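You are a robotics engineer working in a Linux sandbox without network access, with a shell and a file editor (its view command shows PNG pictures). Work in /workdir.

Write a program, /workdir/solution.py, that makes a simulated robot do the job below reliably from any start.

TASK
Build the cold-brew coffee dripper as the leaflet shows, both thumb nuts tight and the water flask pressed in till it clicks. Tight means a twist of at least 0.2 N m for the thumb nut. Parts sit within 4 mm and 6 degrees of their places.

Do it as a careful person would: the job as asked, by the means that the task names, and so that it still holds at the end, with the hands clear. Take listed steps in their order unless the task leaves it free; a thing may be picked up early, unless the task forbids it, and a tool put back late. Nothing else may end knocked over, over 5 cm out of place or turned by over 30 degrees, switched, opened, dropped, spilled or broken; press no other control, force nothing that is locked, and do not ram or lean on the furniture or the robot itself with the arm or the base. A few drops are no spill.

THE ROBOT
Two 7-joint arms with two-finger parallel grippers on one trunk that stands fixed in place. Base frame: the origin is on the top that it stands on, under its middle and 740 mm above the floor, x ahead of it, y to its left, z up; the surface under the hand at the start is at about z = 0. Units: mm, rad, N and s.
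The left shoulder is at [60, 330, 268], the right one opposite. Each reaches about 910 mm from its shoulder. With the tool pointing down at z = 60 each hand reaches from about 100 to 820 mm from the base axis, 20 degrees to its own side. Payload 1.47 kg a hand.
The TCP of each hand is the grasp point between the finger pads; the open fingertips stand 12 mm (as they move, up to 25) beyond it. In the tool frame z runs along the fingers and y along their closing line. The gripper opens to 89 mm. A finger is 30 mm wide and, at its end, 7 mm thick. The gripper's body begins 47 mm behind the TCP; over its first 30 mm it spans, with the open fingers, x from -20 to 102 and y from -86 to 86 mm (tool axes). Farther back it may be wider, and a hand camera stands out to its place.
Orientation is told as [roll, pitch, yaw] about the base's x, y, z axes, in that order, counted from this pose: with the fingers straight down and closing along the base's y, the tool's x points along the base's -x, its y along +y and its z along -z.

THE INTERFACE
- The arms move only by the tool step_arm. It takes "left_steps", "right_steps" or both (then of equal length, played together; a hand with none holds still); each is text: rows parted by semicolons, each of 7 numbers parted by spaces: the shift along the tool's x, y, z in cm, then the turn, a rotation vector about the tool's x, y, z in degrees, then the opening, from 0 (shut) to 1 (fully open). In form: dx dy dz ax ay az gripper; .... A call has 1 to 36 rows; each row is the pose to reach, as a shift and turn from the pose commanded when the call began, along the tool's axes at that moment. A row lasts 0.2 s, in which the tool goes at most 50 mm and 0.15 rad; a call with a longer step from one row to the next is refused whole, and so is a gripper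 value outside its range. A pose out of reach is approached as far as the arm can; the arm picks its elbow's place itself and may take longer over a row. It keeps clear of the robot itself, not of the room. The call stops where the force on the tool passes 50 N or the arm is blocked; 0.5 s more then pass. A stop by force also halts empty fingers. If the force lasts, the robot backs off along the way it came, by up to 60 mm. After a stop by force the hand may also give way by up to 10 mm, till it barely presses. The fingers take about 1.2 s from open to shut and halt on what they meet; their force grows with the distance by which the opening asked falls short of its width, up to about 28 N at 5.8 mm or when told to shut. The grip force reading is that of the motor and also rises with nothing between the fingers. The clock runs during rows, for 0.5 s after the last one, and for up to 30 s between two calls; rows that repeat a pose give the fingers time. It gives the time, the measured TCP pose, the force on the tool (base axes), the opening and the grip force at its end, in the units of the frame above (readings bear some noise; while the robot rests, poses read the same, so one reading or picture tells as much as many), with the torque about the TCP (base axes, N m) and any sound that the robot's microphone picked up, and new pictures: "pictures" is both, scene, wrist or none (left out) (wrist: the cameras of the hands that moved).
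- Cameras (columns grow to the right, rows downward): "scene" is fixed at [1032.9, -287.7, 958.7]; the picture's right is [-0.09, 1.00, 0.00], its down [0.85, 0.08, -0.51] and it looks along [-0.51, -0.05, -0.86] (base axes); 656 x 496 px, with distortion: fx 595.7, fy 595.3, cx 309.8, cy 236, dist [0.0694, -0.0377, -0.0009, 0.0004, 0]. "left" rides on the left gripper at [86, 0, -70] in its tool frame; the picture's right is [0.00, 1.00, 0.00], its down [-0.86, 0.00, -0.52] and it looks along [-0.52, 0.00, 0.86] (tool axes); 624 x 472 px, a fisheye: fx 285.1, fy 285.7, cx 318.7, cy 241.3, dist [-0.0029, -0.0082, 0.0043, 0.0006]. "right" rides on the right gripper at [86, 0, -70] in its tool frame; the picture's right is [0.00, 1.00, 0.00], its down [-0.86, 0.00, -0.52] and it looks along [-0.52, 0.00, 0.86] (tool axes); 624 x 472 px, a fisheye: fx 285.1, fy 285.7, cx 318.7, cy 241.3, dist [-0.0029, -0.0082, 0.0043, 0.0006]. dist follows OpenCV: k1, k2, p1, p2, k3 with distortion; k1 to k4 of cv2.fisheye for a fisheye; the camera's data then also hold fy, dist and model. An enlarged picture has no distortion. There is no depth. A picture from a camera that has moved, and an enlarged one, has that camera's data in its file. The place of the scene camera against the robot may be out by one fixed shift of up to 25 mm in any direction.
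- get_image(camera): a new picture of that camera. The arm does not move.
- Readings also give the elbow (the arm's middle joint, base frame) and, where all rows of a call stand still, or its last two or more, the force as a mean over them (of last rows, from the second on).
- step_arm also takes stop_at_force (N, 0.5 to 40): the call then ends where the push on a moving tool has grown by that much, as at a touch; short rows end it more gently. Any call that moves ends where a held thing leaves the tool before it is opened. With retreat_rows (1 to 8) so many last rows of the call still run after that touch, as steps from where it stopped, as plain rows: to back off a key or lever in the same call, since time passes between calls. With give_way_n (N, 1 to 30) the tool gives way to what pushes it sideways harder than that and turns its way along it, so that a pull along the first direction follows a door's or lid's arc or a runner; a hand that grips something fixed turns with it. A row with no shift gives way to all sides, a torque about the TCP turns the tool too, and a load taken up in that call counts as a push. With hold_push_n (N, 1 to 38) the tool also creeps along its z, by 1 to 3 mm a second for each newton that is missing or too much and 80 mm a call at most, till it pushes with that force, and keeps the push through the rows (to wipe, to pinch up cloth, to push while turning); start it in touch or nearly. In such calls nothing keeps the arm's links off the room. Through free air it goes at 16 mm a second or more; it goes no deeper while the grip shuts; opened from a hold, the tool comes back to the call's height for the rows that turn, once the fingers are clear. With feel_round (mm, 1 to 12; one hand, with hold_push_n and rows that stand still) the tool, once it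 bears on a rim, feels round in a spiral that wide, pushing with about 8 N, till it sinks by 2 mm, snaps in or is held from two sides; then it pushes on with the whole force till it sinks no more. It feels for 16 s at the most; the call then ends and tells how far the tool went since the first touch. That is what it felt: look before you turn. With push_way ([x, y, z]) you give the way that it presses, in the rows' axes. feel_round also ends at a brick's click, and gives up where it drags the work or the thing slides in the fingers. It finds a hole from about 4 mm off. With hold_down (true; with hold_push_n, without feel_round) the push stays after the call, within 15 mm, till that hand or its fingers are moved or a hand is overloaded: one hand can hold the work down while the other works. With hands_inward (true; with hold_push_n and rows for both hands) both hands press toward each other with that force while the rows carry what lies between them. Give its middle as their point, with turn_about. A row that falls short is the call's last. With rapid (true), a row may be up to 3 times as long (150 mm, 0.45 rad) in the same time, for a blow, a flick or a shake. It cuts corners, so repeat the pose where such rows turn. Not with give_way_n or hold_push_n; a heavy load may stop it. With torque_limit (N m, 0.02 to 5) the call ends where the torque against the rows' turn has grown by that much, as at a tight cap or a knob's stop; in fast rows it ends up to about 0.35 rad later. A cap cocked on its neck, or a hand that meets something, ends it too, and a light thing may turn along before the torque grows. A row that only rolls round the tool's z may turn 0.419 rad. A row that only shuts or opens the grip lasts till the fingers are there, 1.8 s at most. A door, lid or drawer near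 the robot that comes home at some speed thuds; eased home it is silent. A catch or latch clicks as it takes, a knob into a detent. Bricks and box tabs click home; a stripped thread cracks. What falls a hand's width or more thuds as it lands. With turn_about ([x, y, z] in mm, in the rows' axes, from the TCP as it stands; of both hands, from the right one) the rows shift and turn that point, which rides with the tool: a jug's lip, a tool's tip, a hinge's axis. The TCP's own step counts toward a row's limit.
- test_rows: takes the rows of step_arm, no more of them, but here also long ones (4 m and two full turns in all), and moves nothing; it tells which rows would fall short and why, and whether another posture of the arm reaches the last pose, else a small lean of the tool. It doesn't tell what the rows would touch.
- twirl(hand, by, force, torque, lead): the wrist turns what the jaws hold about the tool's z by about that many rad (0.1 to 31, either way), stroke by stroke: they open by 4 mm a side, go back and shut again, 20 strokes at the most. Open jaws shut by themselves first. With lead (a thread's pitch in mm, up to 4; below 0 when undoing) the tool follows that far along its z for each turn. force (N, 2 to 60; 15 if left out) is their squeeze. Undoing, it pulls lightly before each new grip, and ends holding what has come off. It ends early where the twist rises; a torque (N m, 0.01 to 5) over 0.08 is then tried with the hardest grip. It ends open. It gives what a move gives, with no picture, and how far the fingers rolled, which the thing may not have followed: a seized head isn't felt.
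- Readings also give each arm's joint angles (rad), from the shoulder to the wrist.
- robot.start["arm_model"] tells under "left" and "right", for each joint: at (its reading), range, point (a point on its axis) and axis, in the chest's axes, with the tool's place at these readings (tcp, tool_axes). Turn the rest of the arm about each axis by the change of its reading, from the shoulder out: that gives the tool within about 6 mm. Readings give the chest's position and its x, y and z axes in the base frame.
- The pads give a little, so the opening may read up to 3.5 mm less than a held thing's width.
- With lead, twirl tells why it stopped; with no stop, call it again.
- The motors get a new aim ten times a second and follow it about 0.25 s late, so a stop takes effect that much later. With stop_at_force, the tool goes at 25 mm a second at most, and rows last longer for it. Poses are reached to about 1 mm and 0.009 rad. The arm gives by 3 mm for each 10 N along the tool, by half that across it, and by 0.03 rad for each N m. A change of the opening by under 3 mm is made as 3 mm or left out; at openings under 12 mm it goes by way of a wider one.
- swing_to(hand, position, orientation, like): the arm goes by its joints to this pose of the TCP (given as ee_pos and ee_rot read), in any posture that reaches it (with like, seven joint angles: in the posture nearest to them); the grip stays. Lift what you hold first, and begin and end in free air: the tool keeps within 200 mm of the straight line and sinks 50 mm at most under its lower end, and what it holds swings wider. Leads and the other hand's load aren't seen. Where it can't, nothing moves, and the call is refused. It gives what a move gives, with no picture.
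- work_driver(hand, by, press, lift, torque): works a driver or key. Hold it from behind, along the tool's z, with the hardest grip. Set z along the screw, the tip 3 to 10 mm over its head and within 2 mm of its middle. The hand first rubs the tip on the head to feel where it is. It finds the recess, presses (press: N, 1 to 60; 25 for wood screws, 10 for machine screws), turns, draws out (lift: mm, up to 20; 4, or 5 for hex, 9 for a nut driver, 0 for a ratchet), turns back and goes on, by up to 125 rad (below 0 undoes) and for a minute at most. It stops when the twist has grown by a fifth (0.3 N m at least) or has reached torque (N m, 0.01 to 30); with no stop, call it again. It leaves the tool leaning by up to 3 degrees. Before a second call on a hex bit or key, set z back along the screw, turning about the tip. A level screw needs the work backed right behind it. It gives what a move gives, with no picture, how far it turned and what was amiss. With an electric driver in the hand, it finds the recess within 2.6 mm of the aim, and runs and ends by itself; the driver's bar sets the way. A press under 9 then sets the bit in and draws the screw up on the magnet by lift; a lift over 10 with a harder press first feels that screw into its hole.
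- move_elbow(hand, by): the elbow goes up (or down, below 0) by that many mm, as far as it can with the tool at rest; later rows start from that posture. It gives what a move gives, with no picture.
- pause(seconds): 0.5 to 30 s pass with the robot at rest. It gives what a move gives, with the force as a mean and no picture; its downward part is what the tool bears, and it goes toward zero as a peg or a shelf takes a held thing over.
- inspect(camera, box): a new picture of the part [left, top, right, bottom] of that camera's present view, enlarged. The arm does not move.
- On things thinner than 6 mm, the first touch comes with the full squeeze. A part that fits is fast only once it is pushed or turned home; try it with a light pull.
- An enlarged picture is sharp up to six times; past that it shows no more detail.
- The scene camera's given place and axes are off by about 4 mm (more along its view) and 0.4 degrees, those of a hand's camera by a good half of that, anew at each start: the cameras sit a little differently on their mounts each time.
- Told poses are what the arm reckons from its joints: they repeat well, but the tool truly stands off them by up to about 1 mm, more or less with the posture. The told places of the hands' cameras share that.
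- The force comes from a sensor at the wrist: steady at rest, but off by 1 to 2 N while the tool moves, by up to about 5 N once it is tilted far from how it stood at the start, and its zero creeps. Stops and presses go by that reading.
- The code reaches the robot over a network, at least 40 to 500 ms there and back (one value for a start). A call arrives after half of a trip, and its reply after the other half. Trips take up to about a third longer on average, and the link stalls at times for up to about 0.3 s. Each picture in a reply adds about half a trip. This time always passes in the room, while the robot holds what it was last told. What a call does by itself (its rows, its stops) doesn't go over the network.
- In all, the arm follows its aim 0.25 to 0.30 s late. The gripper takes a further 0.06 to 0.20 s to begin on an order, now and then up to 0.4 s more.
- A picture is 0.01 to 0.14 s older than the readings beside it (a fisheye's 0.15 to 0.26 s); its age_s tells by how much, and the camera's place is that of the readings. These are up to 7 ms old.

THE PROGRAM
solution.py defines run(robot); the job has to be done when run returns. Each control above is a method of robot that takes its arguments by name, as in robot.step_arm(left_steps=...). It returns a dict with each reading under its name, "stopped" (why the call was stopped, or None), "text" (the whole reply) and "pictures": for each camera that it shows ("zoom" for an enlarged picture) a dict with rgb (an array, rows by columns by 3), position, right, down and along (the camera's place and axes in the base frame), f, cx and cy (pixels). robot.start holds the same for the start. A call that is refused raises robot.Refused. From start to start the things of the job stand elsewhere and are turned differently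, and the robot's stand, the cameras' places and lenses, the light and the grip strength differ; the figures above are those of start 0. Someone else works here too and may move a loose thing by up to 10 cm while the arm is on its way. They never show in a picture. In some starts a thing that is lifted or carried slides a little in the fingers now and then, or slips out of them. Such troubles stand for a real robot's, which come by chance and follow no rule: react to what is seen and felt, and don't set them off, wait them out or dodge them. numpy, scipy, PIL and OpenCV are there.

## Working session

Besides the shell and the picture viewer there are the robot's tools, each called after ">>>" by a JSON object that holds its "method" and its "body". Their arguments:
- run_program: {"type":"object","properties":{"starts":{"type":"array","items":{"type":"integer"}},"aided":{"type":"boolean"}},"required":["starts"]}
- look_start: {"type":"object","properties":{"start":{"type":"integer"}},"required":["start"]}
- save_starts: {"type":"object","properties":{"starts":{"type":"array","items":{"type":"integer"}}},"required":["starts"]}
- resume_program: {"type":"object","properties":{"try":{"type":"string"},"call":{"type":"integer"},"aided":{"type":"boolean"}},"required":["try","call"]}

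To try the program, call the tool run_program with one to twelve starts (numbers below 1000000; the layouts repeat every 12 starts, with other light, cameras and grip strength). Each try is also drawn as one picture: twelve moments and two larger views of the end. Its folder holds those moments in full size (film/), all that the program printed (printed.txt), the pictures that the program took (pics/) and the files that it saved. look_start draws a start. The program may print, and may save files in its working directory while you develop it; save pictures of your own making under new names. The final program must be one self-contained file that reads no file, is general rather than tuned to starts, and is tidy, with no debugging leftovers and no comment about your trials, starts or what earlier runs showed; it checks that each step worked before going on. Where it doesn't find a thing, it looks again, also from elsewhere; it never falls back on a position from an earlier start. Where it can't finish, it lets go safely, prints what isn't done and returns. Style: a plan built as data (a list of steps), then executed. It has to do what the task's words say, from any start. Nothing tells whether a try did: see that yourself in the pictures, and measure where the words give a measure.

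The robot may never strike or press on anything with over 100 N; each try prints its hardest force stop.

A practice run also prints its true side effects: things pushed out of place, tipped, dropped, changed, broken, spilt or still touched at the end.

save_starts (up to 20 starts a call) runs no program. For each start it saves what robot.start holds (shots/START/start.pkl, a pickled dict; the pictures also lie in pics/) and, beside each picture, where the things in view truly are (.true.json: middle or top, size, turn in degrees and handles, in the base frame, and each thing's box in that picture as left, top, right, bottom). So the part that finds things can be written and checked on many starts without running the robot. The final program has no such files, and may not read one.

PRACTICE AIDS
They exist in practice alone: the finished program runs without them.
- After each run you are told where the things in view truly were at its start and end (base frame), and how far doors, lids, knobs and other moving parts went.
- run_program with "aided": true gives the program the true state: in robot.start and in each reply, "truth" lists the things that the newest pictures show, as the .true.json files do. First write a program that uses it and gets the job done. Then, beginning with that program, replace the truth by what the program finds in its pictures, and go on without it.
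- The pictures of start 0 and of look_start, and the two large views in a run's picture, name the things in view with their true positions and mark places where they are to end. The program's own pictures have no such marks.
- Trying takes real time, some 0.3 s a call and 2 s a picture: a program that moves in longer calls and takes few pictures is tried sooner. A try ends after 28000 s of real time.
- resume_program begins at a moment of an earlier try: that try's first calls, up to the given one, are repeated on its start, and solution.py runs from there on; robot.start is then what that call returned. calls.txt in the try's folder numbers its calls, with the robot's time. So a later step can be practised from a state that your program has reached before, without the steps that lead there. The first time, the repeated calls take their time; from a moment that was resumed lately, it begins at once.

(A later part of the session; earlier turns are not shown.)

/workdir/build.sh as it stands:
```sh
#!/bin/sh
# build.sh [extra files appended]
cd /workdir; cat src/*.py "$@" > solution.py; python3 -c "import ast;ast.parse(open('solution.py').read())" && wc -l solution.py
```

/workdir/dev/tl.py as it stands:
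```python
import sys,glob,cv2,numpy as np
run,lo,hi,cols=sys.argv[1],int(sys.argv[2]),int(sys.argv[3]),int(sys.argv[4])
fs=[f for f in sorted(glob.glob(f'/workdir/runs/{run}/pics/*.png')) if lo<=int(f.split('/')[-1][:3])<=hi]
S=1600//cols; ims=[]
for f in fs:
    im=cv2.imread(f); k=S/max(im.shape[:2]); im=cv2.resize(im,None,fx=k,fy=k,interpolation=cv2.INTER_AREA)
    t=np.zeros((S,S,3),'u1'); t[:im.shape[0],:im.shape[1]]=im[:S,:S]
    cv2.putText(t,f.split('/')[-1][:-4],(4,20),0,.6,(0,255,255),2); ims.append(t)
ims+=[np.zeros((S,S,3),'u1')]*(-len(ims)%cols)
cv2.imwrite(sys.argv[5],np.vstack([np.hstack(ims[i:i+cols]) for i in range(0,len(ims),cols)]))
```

View /workdir/pics/a.png

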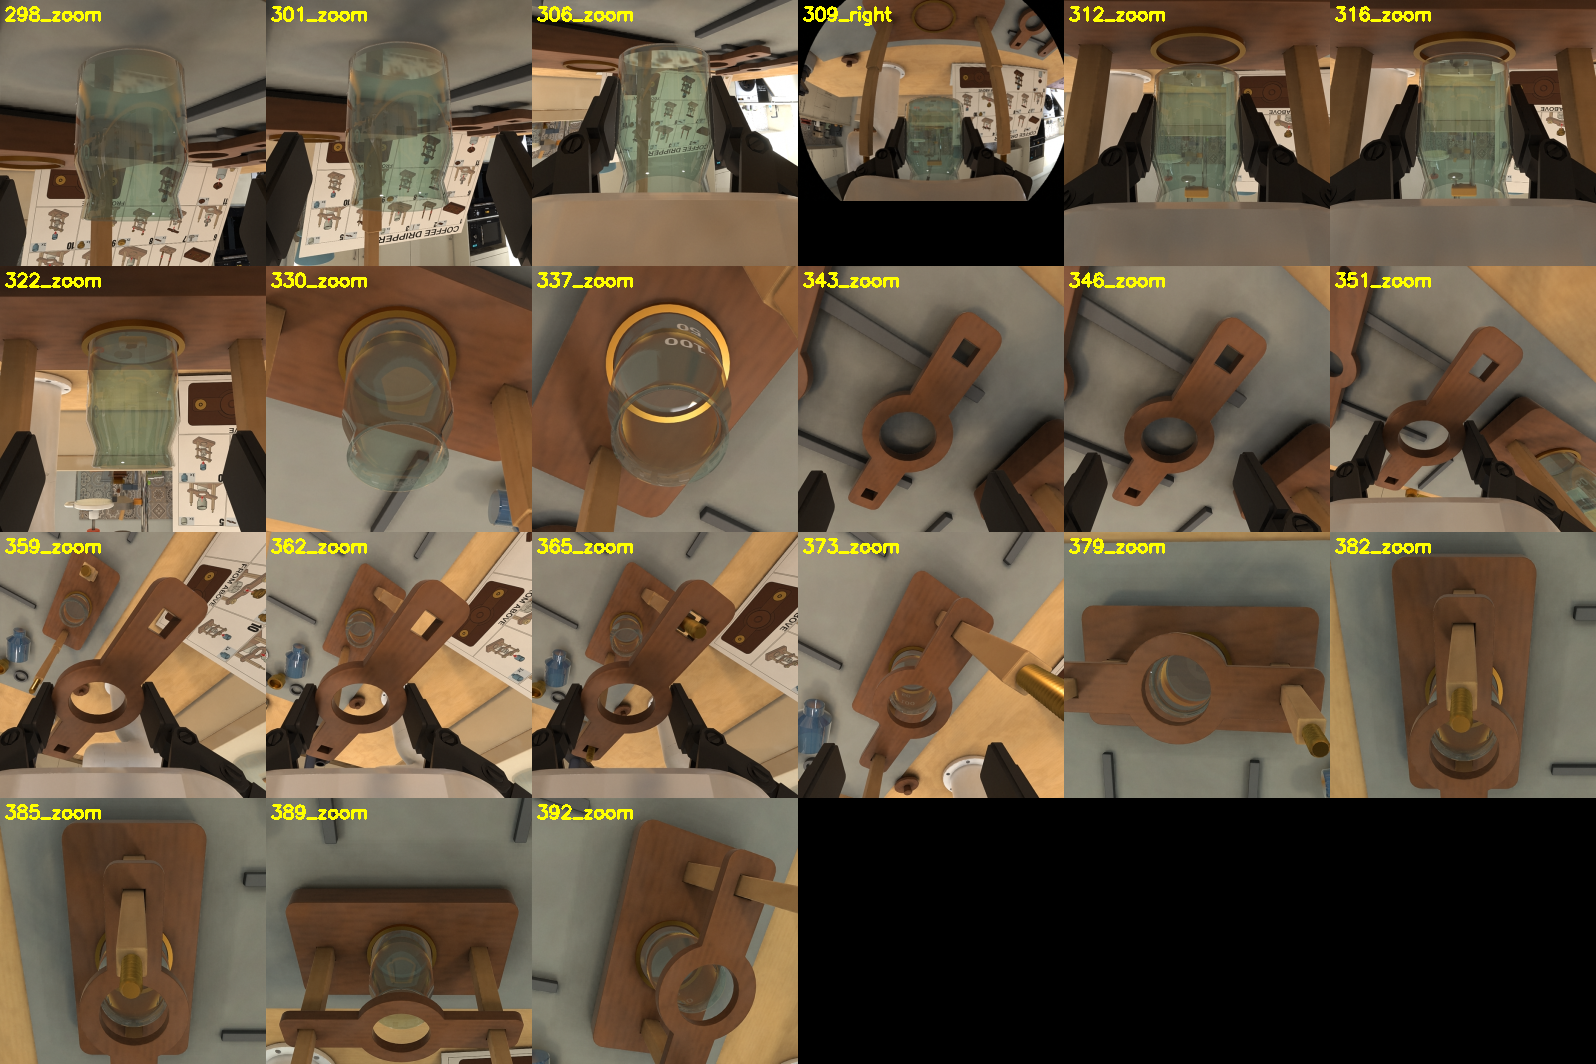

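View /workdir/pics/b.png

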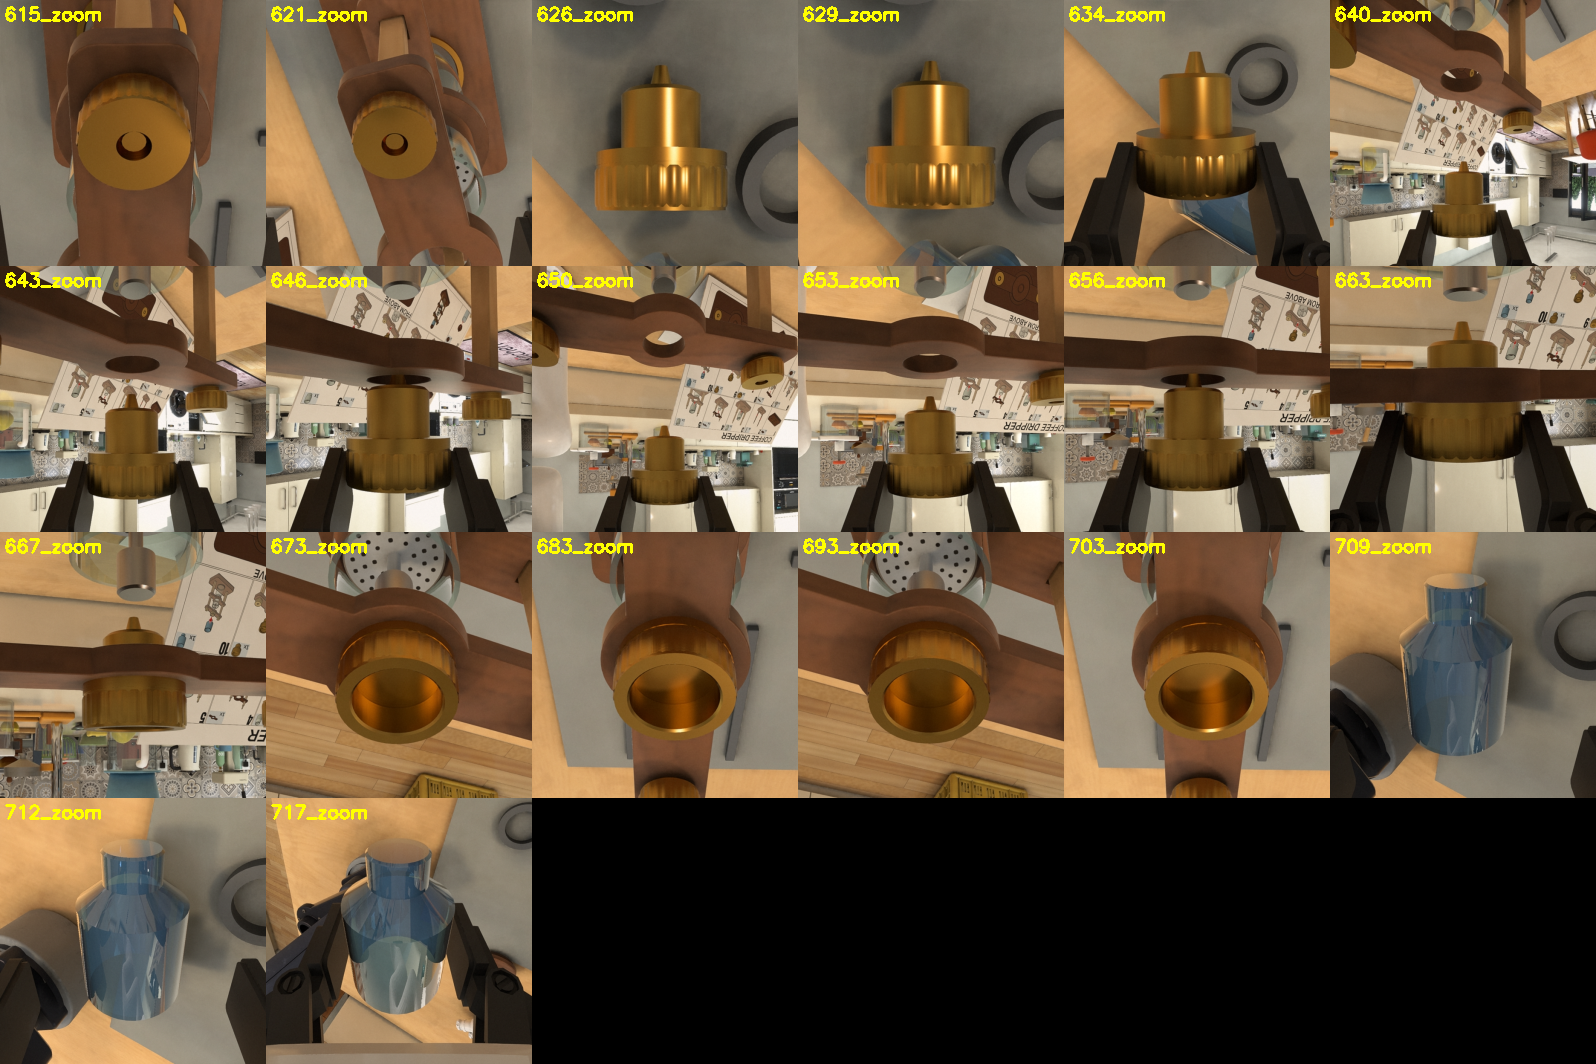

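```bash
cd /workdir; python3 dev/tl.py 046_start177 215 301 6 pics/a.png; awk '$2>330 && $2<490' runs/046_start177/calls.txt | awk '{printf "%s:%s:%s ", $1,$2,$4} END{print ""}'
```

```text
169:330.4:swing_to 170:331.8:swing_to 171:332.9:pause 172:333.0:get_image 173:335.6:step_arm 174:336.7:pause 175:336.9:get_image 176:338.5:step_arm 177:339.6:pause 178:339.7:get_image 179:340.7:step_arm 180:345.5:step_arm 181:346.9:step_arm 182:350.0:step_arm 183:351.1:pause 184:351.3:inspect 185:355.8:swing_to 186:356.9:pause 187:357.1:inspect 188:359.9:step_arm 189:361.0:pause 190:361.1:inspect 191:364.6:step_arm 192:366.4:step_arm 193:369.1:step_arm 194:370.2:pause 195:370.3:get_image 196:372.0:swing_to 197:373.6:swing_to 198:375.2:swing_to 199:376.7:swing_to 200:377.8:pause 201:377.9:get_image 202:380.3:step_arm 203:381.4:pause 204:381.5:get_image 205:382.8:step_arm 206:384.0:pause 207:384.1:get_image 208:385.1:step_arm 209:390.0:step_arm 210:391.2:step_arm 211:394.3:step_arm 212:395.4:pause 213:395.5:inspect 214:398.8:step_arm 215:400.8:swing_to 216:402.9:swing_to 217:404.3:swing_to 218:405.4:pause 219:405.5:inspect 220:407.5:step_arm 221:408.6:pause 222:408.7:inspect 223:411.6:step_arm 224:413.8:step_arm 225:416.4:step_arm 226:417.5:pause 227:417.6:inspect 228:419.4:swing_to 229:420.8:swing_to 230:422.1:swing_to 231:423.5:swing_to 232:424.6:pause 233:424.7:get_image 234:426.6:step_arm 235:427.7:step_arm 236:429.3:swing_to 237:430.4:pause 238:430.5:inspect 239:433.9:step_arm 240:435.5:step_arm 241:437.2:step_arm 242:440.6:step_arm 243:441.7:pause 244:441.8:inspect 245:443.4:step_arm 246:446.8:swing_to 247:447.9:pause 248:448.0:inspect 249:453.2:swing_to 250:454.3:pause 251:454.4:inspect 252:460.5:swing_to 253:461.6:pause 254:461.7:inspect 255:466.9:swing_to 256:468.0:pause 257:468.1:inspect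 258:469.9:step_arm 259:472.2:swing_to 260:473.4:pause 261:473.5:inspect 262:475.2:step_arm 263:476.3:pause 264:476.4:inspect 265:479.0:step_arm 266:481.2:step_arm 267:483.9:step_arm 268:485.0:pause 269:485.1:inspect 270:486.7:swing_to 271:487.8:pause 272:487.9:get_image 
```

View /workdir/pics/a.png

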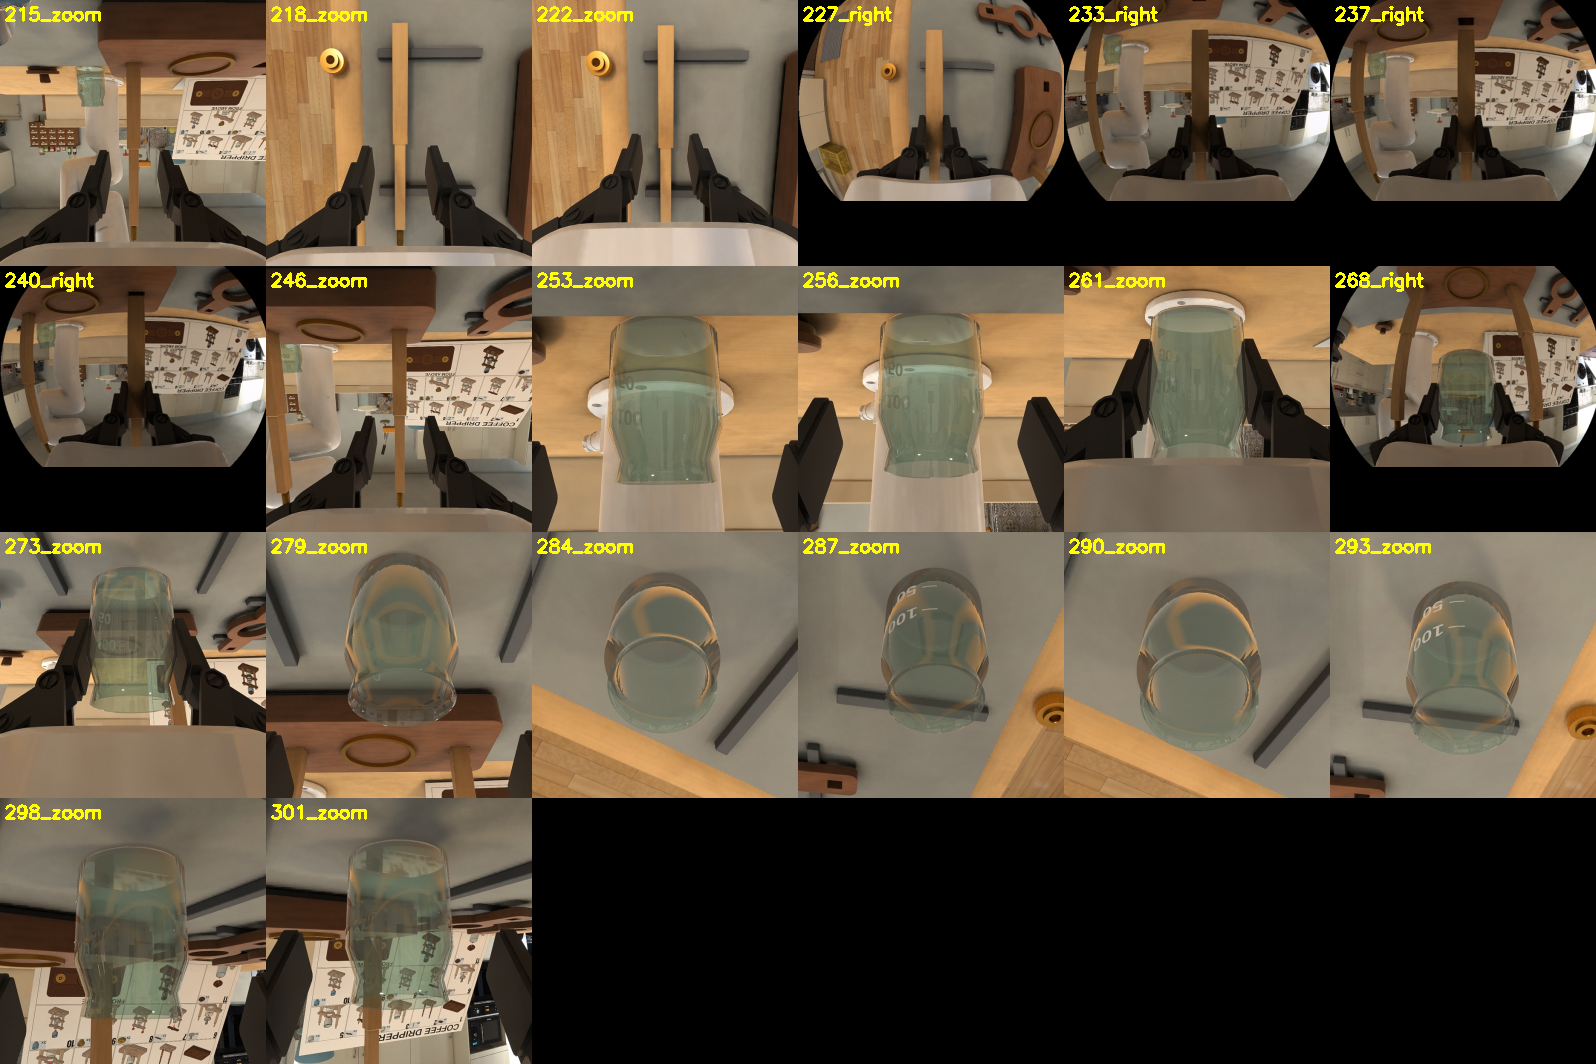

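```bash
cd /workdir; cat src/50_planning.py
```

```text
# ---------------------------------------------------------------- planning of motions

ROOMY = 20.0        # clearance (mm) at which a hand may swing
SNUG = 1.5          # least clearance of a hand on a straight way
DROOPY = 0.64       # droop of the elbow beyond which the robot may swing to another posture than the one asked for
PAD_SPOTS = [(0, 0), (6, 0), (-6, 0), (11.5, 0), (-11.5, 0), (0, 6), (0, 13), (0, 21)]     # aside, and from the tip
ROBOT = [Body(MAST, frame()), *(Body(STAND, frame(SHOULDER[side] * [1, 1, 0])) for side in SIDES)]
BERTHS = [Body(BERTH, stand.pose) for stand in ROBOT[1:]]


def hand_gaps(poses, gap, bodies, stride=1):
    """Clearance of the hand at each tool pose; a stride makes it rough and quick. A berth needs less margin."""
    model = hand(gap)
    points = carried(poses, model.points[::stride])
    return np.min(np.minimum(gaps(points, bodies) - model.radii[::stride], 4 * gaps(points, BERTHS)), -1)


def load_gaps(poses, kind, grip, bodies):
    """Clearance of a held part at each tool pose."""
    return gaps(carried(np.asarray(poses) @ grip, kind.shape.skin(9)), bodies).min(-1)


def ball_gaps(middles, radii, others, other_radii):
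    squares = (np.sum(middles ** 2, -1)[..., :, None] + np.sum(others ** 2, -1)[..., None, :]
               - 2 * middles @ others.swapaxes(-1, -2))
    return np.min(np.sqrt(np.abs(squares)) - radii[:, None] - other_radii, (-1, -2))


def whole_arm(side, joints):
    """Middles and radii of balls that fill an arm with its hand."""
    balls = np.concatenate([arm_balls(side, joints), carried(tool_pose(side, joints), HAND_BALLS)], -2)
    return balls, np.concatenate([BALL_RADII, HAND_BALL_RADII])


@dataclass
class Visit:
    """How a hand comes to a part at rest and leaves it: empty along its own axis, laden upwards."""
    side: str
    pose: np.ndarray            # the tool at the part
    grip: np.ndarray            # the part in the tool frame
    opening: float
    backs: np.ndarray           # the tool along the empty way
    lifts: np.ndarray           # the tool along the laden way
    back_joints: np.ndarray
    lift_joints: np.ndarray
    cost: float


@dataclass(eq=False)
class Seat:
    """Where a part is to rest, and how far above that it enters what guides it."""
    pose: np.ndarray
    entry: float = 0.0
    cost: float = 0.0


def closes_freely(kind, tool):
    """Whether a hand, with the tool at a pose in a part's frame, meets that with the faces of its pads alone."""
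    return (kind.shape.distance(to_world(tool, hand(kind.grip[2]).coarse)).min() > 7
            and kind.shape.distance(to_world(tool, hand(kind.grip[2] + 6).fine)).min() > 2.3)


@functools.cache
def grips(kind):
    """Ways to hold a part, as (cost, whether the tool is on its axis, the tool in its frame), the best first."""
    low, high, width = kind.grip
    heights, step = np.arange(low + 0.25, high, 0.5), (high - low) ** 1.3 / 22
    found = []
    for lean in np.radians(kind.leans):
        axes, options = spin(1, lean) @ POINTING_DOWN, []
        for (aside, depth), height in itertools.product(PAD_SPOTS, np.arange(low - 6, high + 6, step)):
            tool = frame(Z * height - axes @ [aside, 0, fingertip(width) - depth], axes)
            x, _, z = to_local(tool, heights[:, None] * Z).T - np.array([[0], [0], [fingertip(width)]])
            pressed = (np.abs(x) < PAD_HALF_WIDTH - 2.5) & (z < -0.5) & (z > 2 - PAD_LENGTH)
            length, axial = pressed.sum() * 0.5, lean == aside == 0
            end_on = kind.clarity < 1 and angle_between(to_world(tool, HAND_CAMERA) - kind.shape.middle, Z) < 0.45
            if length >= 3 + (high - low) / 6 and (axial or kind.folds != 2):
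                options.append((1.8 * max(0, 1 - length / min(27, high - low - 2)) + 0.04 * abs(x[pressed].mean())
                                + 0.03 * max(0, 5 + z[pressed].mean()) + 0.004 * (high - heights[pressed].mean())
                                - 0.003 * z[pressed].mean() + 0.5 * np.arcsin(np.sin(lean)) ** 2 + 0.6 * (lean > 0)
                                + 2 * end_on, axial, tool))
        kept = []
        for cost, axial, tool in sorted(options, key=lambda option: option[0]):
            if all(np.linalg.norm(tool - other) > 0.9 * step for _, _, other in kept) and closes_freely(kind, tool):
                kept.append((cost, axial, tool))
        found += kept
    return sorted(found, key=lambda grip: grip[0])


def turns_about_axis(kind, free):
    """Turns of a hand about a part's axis; free says whether the pads may take another spot of the part."""
    if kind.folds == 2 and free:
        angles = np.radians([side + skew for side in (0, 180) for skew in (0, -20, 20, -30, 30, -38, 38)])
    else:
        angles = np.linspace(0, 2 * np.pi, kind.folds or 24, endpoint=False)
    return np.array([frame(axes=spin(2, angle)) for angle in angles])


class Planner:
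    """Finds ways for the arms among the bodies of the room."""

    def __init__(self, bodies, arms):
        self.bodies, self.arms = bodies, arms
        self.random = np.random.default_rng(0)
        self.remembered = {}
        self.barred = []                        # (side, tool pose) that is not to be tried again
        self.shunned = [Body(FENCE, frame())]   # room in which something may stand

    def one(self, kind):
        return next(body for body in self.bodies if body.kind is kind)

    def things(self, *ignored):
        held = [arm.held for arm in self.arms.values()]
        return [body for body in self.bodies + ROBOT if body not in ignored and body not in held]

    def obstacles(self, *ignored):
        return self.things(*ignored) + self.shunned

    @contextlib.contextmanager
    def shunning(self, kind, pose):
        self.shunned.append(Body(kind, pose))
        try:
            yield
        finally:
            self.shunned.pop()

    @contextlib.contextmanager
    def venturing(self, side, pose):
        """Bars a tool pose if what is tried for it fails."""
        self.barred.append((side, pose))
        yield
        self.barred[:] = [entry for entry in self.barred if entry[1] is not pose]

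    def arm_gaps(self, side, joints, parked=True):
        """Clearance of an arm's links from the room, from the other arm (parked or as it is) and from itself."""
        balls, radii = whole_arm(side, joints)
        idle = self.arms[OTHER[side]]
        things = [body for body in self.obstacles() if body not in ROBOT]
        count = len(BALL_RADII)
        return np.min([
            np.min(gaps(balls[..., :count, :], things, 135) - BALL_RADII - BALL_BULGES, -1),
            np.min(gaps(balls[..., FOREARM_BALLS:count, :], ROBOT, 75) - BALL_RADII[FOREARM_BALLS:], -1) - 8,
            ball_gaps(balls, radii, *whole_arm(idle.side, idle.rest if parked else idle.joints)) - 45,
            ball_gaps(balls[..., WRIST_BALLS:, :], radii[WRIST_BALLS:],
                      balls[..., :FOREARM_BALLS, :], radii[:FOREARM_BALLS]) - 8,
            ball_gaps(balls[..., count:, :], radii[count:],
                      balls[..., FOREARM_BALLS:WRIST_BALLS, :], radii[FOREARM_BALLS:WRIST_BALLS])], 0)

    def efforts(self, side, pose):
        """The postures that reach a pose, and what each costs."""
        options = postures(side, pose)
        costs = (0.4 * strain(side, options) + 90 * np.maximum(0, droop(side, options) - DROOPY + 0.07) ** 2
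                 + np.abs(options - self.arms[side].joints) @ JOINT_LEVERS / 3500)
        return options[costs < 4.5], costs[costs < 4.5]

    def least_efforts(self, side, poses):
        """About the least that reaching each pose costs."""
        least = []
        for pose, key in zip(poses, np.round(poses * [9, 9, 9, 0.04]).astype(int)):
            key = side, key.tobytes(), self.arms[side].joints.tobytes()
            if key not in self.remembered:
                self.remembered[key] = self.efforts(side, pose)[1].min(initial=99) if pose[2, 2] < 0.3 else 99
            least.append(self.remembered[key])
        return np.array(least)

    def good_postures(self, side, pose, count=3):
        """A few unlike postures that reach a pose with the links clear, as (cost, joints)."""
        options, costs = self.efforts(side, pose)
        if not len(options) or any(side == other and np.all(np.array(apart(pose, barred)) < (25, 0.2))
                                   for other, barred in self.barred):
            return []
        room = self.arm_gaps(side, options)
        costs = np.where(room > 0, costs + 0.02 * np.maximum(0, 25 - room), np.inf)
        chosen = []
        while len(chosen) < count and np.isfinite(costs.min()):
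            best = np.argmin(costs)
            chosen.append((costs[best], options[best]))
            costs[np.abs(options - options[best]).max(1) < 0.5] = np.inf
        return chosen

    def visit(self, side, body, seat, tool, budget):
        """The visit of a hand, at tool in the part's frame, to a part in its seat; None if there is none in budget."""
        kind, pose, grip = body.kind, seat.pose @ tool, inverse(tool)
        width, others = kind.grip[2], self.obstacles(body)
        shut = hand_gaps(pose, width, others)
        if shut < SNUG:
            return None
        openings = np.minimum(width + np.array([26, 16, 9, 5]), FULL_GAP)
        room = np.array([hand_gaps(pose, opening, others) for opening in openings])
        costs = tightness(np.minimum(room, shut)) + [0, 0.1, 0.4, 1.2]
        opening, cost = openings[np.argmin(costs)], costs.min() + seat.cost
        options = self.good_postures(side, pose) if cost < budget else []
        if not options or cost + options[0][0] > budget:
            return None

        backs = np.array([shifted(pose, -pose[:3, 2] * way) for way in np.arange(10, 181, 10)])
        room = hand_gaps(backs, opening, others)
        own = hand_gaps(backs, opening, [Body(kind, seat.pose)])
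        backs = way_out(backs, np.minimum(room, own + 1), np.minimum(room, own), 5)
        if backs is None:
            return None
        for slant in (0, 1):
            rises = np.arange(10, seat.entry + 141, 10)
            lifts = np.array([shifted(pose, Z * rise - slant * max(0, rise - seat.entry - 20) * pose[:3, 2])
                              for rise in rises])
            room, load = hand_gaps(lifts, width, others), load_gaps(lifts, kind, grip, others)
            guided = rises < seat.entry + 8
            lifts = way_out(lifts, np.where(guided, room, np.minimum(room, load + 2)), np.minimum(room, load),
                            int(seat.entry + 45) // 10)
            if lifts is None:
                continue
            for effort, joints in options:
                ways = [follow(side, joints, [*way[2::3], way[-1]]) for way in (backs, lifts)]
                if cost + effort < budget and all(way is not None and self.arm_gaps(side, way).min() > 0
                                                  and joint_room(way).min() > 0.12 for way in ways):
                    return Visit(side, pose, grip, opening, backs, lifts, ways[0][-1], ways[1][-1],
                                 cost + effort + 0.3 * slant)
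        return None

    def prospects(self, side, body, seats, tools, budget):
        """The pairs of a seat and a pose of the tool on a part that may be within budget, as (least cost, pair)."""
        pairs = list(itertools.product(seats, tools))
        poses = (np.array([seat.pose for seat in seats])[:, None] @ tools).reshape(-1, 4, 4)
        least = self.least_efforts(side, poses) + np.repeat([seat.cost for seat in seats], len(tools))
        cheap = np.flatnonzero(least < budget)
        if len(cheap):
            least[cheap] += tightness(hand_gaps(poses[cheap], body.kind.grip[2], self.obstacles(body), 7))
        return [(least[k], pairs[k]) for k in np.argsort(least) if least[k] < budget]

    def best_visit(self, side, body, prospects, budget):
        best = None
        for least, (seat, tool) in prospects:
            visit = self.visit(side, body, seat, tool, budget) if least < budget else None
            if visit:
                best, budget = visit, visit.cost - 0.15
        return best

    def placing(self, side, body, seats, grip, budget=9.0):
        """The best way to set a part down that is held with this grip."""
        tools = turns_about_axis(body.kind, False) @ inverse(grip)
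        return self.best_visit(side, body, self.prospects(side, body, seats, tools, budget), budget)

    def transfers(self, body, seats, axial, entry, budget):
        """Better and better ways to take a part up, out of a guide as deep as entry, to set it in one of the seats."""
        for (cost, on_axis, tool), side in itertools.product(grips(body.kind), SIDES):
            tools, spent = turns_about_axis(body.kind, True) @ tool, cost + self.arms[side].reluctance
            for choice in tools[:, None] if body.kind.folds == 2 else [tools]:
                if (axial and not on_axis) or spent > budget - 0.4 or not closes_freely(body.kind, choice[0]):
                    continue
                picks = self.prospects(side, body, [Seat(body.pose, entry)], choice, budget - spent)
                places = picks and self.prospects(side, body, seats, turns_about_axis(body.kind, False) @ choice[0],
                                                  budget - spent - picks[0][0])
                place = places and self.best_visit(side, body, places, budget - spent - picks[0][0])
                pick = place and self.best_visit(side, body, picks, budget - spent - place.cost)
                if pick:
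                    budget = spent + pick.cost + place.cost - 0.2
                    yield pick

    def transfer(self, body, seats, axial=False, entry=0.0):
        self.remembered = {}
        return [None, *self.transfers(body, seats, axial, entry, 8)][-1] if seats else None

    def leads_on(self, body, seat, goals, axial):
        """Whether a part could be taken from a seat to one of the goals."""
        pose, body.pose = body.pose, seat.pose
        try:
            return any(self.transfers(body, goals, axial, 0, 7))
        finally:
            body.pose = pose

    def resting_places(self, body, attitude, lift):
        """Seats over free spots of the board, lift mm clear of it, for a part that has an attitude but for its yaw."""
        grid = itertools.product(range(-300, 301, 20), range(-110, 111, 20), [BOARD_TOP])
        spots = to_world(self.one(BOARD).pose, list(grid))
        standing = [other for other in self.obstacles(body) if other.kind not in (BOARD, TABLE)]
        room = np.min([gaps(spots + Z * z, standing, 110) for z in (5, 60, 130)], 0)
        merits = room - np.abs(np.linalg.norm(spots - SHOULDER["right"] * [1, 1, 0], axis=1) - 450) / 8
        seats = []
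        for _ in range(3):
            spot = spots[np.argmax(merits)]
            merits[np.linalg.norm(spots - spot, axis=1) < 120] = -np.inf
            for yaw in np.arange(0, 2 * np.pi, np.pi / 2 if attitude[2, 2] < 1 or body.kind.folds else 7):
                axes = spin(2, yaw) @ attitude
                lowest = ((body.shape.corners - body.shape.middle) @ axes[2]).min()
                seats.append(Seat(frame(spot - axes @ body.shape.middle + (lift - lowest) * Z, axes)))
        return seats

    def swing_gaps(self, arm, joints):
        """Clearance of an arm, its hand and its load in each posture."""
        poses, others = tool_pose(arm.side, joints), self.obstacles()
        room = hand_gaps(poses, arm.gap, others, 3) - 1
        if arm.held:
            room = np.minimum(room, load_gaps(poses, arm.held.kind, arm.grip, others))
        return np.minimum(room, self.arm_gaps(arm.side, joints, False) + ROOMY - 2)

    def retreat(self, arm, gap):
        """The tool poses along the roomiest straight way on which a hand gets room to swing, and to open to a gap."""
        others, back, ways = self.obstacles(), -arm.pose[:3, 2], []
        for direction in (Z, unit(Z + back), back):
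            poses = np.array([shifted(arm.pose, direction * way) for way in np.arange(0, 201, 10)])
            room = np.minimum(hand_gaps(poses, arm.gap, others), np.maximum(hand_gaps(poses, gap, others), 0))
            if arm.held:
                room = np.minimum(room, load_gaps(poses, arm.held.kind, arm.grip, others))
            room = np.minimum(room, ROOMY)
            while len(poses) > 1 and follow(arm.side, arm.joints, poses) is None:
                poses, room = poses[:-2], room[:-2]
            count = np.argmax(room) + 1
            ways.append((10 * room.max() + 5 * np.minimum(room[:count], 0).sum() + np.sum(room[:count] - ROOMY) / 20,
                         poses[1:count]))
        return max(ways, key=lambda way: way[0])[1]

    def risks(self, arm, joints):
        """For each posture, how far (mm) a load is held beyond the edge of the board, and how far the elbow droops."""
        overhang = np.zeros(len(joints))
        if arm.held:
            middles = carried(tool_pose(arm.side, joints) @ arm.grip, arm.held.shape.middle[None])[:, 0]
            overhang = np.max(np.abs(to_local(self.one(BOARD).pose, middles)[:, :2]) - BOARD.shape.box[1, :2], 1)
        return np.column_stack([overhang, droop(arm.side, joints)])

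    def can_swing(self, arm, start, end, margin, bounds):
        """Whether the way is clear by a margin, but for its very ends, when all joints turn evenly along it."""
        path = np.linspace(start, end, int(np.abs(end - start) @ JOINT_LEVERS / (margin + 5)) + 3)
        if np.any(self.risks(arm, path) > bounds):
            return False
        room = self.swing_gaps(arm, path)
        eased = margin / 7 * np.arange(len(path)) - 3
        return np.all(room > np.minimum(np.minimum(room[0] + eased, room[-1] + eased[::-1]), margin))

    def waypoints(self, arm, goal):
        """Batches of postures through which a way to a goal may lead, the likeliest first."""
        for spread in (0, 0.05, 0.25, 0.25, 0.5, 0.5, 0.8, 0.8):
            shares = np.tile([0, 1, 0.5], 18 if spread else 6)[:, None] * np.ones(7)
            if spread:
                shares[::2] = self.random.integers(2, size=shares[::2].shape)
            raised = np.resize([amount * turn for turn in RAISES for amount in np.repeat([0.18, 0.4, 0.7], 3)],
                               shares.shape)
            yield arm.joints + shares * (goal - arm.joints) + raised + self.random.normal(0, spread, shares.shape)
            if not spread:
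                yield np.array([*escapes(arm.side, arm.joints), *escapes(arm.side, goal), *arm.trail, arm.rest])

    def route(self, arm, goal, direct, margin):
        """Postures through which the arm can swing to the goal with as little risk as it can, or None."""
        bounds = np.maximum(self.risks(arm, [arm.joints, goal]).max(0) + [10, 0.03], [-15, DROOPY])
        for leeway in ((0, 0), (0, 0.15), (np.inf, 0.15), (np.inf, np.inf)):
            if route := self.route_within(arm, goal, direct, margin, bounds + leeway):
                leeway[1] and LOG.say("LEEWAY", leeway, arm.held and arm.held.kind.name)  #DEV
                return route
        return None

    def route_within(self, arm, goal, direct, margin, bounds):
        nodes = [arm.joints, goal]
        blocked, free = set() if direct else {(0, 1)}, set()
        for extra in self.waypoints(arm, goal):
            extra = extra[(joint_room(extra).min(1) > 0.2) & (strain(arm.side, extra) < 9)]
            if len(extra):
                clear = (self.swing_gaps(arm, extra) > margin + 3) & np.all(self.risks(arm, extra) < bounds, 1)
                nodes += list(extra[clear])
            lengths = np.abs(np.array(nodes)[:, None] - nodes) @ JOINT_LEVERS + 150
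            for _ in range(40):
                for pair in blocked:
                    lengths[pair] = np.inf
                before = csgraph.dijkstra(lengths, indices=0, return_predecessors=True)[1]
                if before[1] < 0:
                    break
                path = [1]
                while path[0]:
                    path.insert(0, before[path[0]])
                for a, b in zip(path, path[1:]):
                    if (a, b) not in free and not self.can_swing(arm, nodes[a], nodes[b], margin, bounds):
                        blocked.add((a, b))
                        break
                    free.add((a, b))
                else:
                    return [nodes[k] for k in path[1:]]
        return None

    def vantage(self, arm, point, distance, rise, bearing, ignored=()):
        """The posture from which the hand's camera sees a point as nearly as it can from the wished direction."""
        options = []
        for farther, steeper, aside, roll in itertools.product((0, 50, 110), (0, 0.25, -0.25),
                                                               np.radians(range(-180, 180, 30)), (0, -0.8, 0.8)):
            toward = heading(bearing + aside, min(rise + steeper, 1.5))
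            options.append((farther / 110 + 2.5 * angle_between(toward, heading(bearing, rise)) + 0.5 * abs(roll),
                            point + (distance + farther) * toward,
                            spin(2, bearing + aside + np.pi) @ spin(1, min(rise + steeper, 1.5) - np.pi / 2)
                            @ spin(2, roll) @ spin(1, GAZE) @ POINTING_DOWN))
        best, budget = None, np.inf
        for cost, eye, axes in sorted(options, key=lambda option: option[0]):
            if cost > budget:
                break
            pose = frame(eye - axes @ arm.mount[:3, 3], axes)
            if (hand_gaps(pose, arm.gap, self.obstacles()) < ROOMY + 3
                    or gaps(np.linspace(eye, point, 40)[:-3], self.things(*ignored)).min() < 0):
                continue
            for effort, joints in self.good_postures(arm.side, pose, 1):
                if cost + effort < budget:
                    best, budget = joints, cost + effort
        return best


def escapes(side, joints):
    """Postures on straight ways up and back from a posture."""
    pose = tool_pose(side, joints)
    for direction in (Z, -pose[:3, 2], unit(Z - pose[:3, 2])):
        path = [joints]
        for way in range(50, 301, 50):
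            path = follow(side, path[-1], [shifted(pose, way * direction)])
            if path is None:
                break
            yield path[-1]


def legs(arm, start, end, bend):
    """Postures on an even turn of the joints, so close that the tool goes nearly straight from each to the next.

    With a load, it also turns nearly evenly, and where the elbow droops, no joint turns far; bend is the share of the
    usual tolerance that is allowed.
    """
    path = np.linspace(start, end, 9)
    poses = tool_pose(arm.side, path)
    distance, angle = np.max([apart(pose, blend(poses[0], poses[-1], k / 8)) for k, pose in enumerate(poses)], 0)
    sink = poses[[0, -1], 2, 3].min() - poses[:, 2, 3].min()
    turn = np.abs(end - start).max() * (droop(arm.side, end) > 0.45)
    if max(distance / 170, sink / 35, turn / 0.9, angle / 0.05 if arm.held else 0) < bend:
        return [end]
    return legs(arm, start, path[4], bend) + legs(arm, path[4], end, bend)


def free_roll(arm, sense):
    """How far (rad) a hand can roll one way about its axis before its wrist nears its end or its elbow sinks."""
    side, joints = arm.side, arm.joints
    pose, most = tool_pose(side, joints), max(droop(side, joints), DROOPY)
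    for angle in np.arange(0, 4.5, 0.2):
        path = follow(side, joints, [pose @ frame(axes=spin(2, sense * (angle + 0.2)))])
        if path is None or sense * JOINT_SIGN[side][6] * path[0, 6] > 2.4 or droop(side, path[0]) > most:
            break
        joints = path[0]
    return float(angle)


def tightness(room):
    return np.where(room < SNUG, np.inf, 0.02 * np.maximum(0, 15 - room) + 0.25 * np.maximum(0, 4.5 - room))


def way_out(poses, passing, ending, least):
    """The first poses of a straight way: at least so many, none too tight, and up to one that has room to swing."""
    blocked = np.flatnonzero(passing < SNUG)
    ending = np.minimum(ending, ROOMY)[:blocked[0] if len(blocked) else None]
    if len(ending) <= least or ending[least:].max() < 9:
        return None
    return poses[:least + np.argmax(ending[least:]) + 1]
```

```bash
cd /workdir; ./build.sh dev/log.py; cmp solution.py dev/solution_044.py && echo same
```

```text
2663 solution.py
same
```

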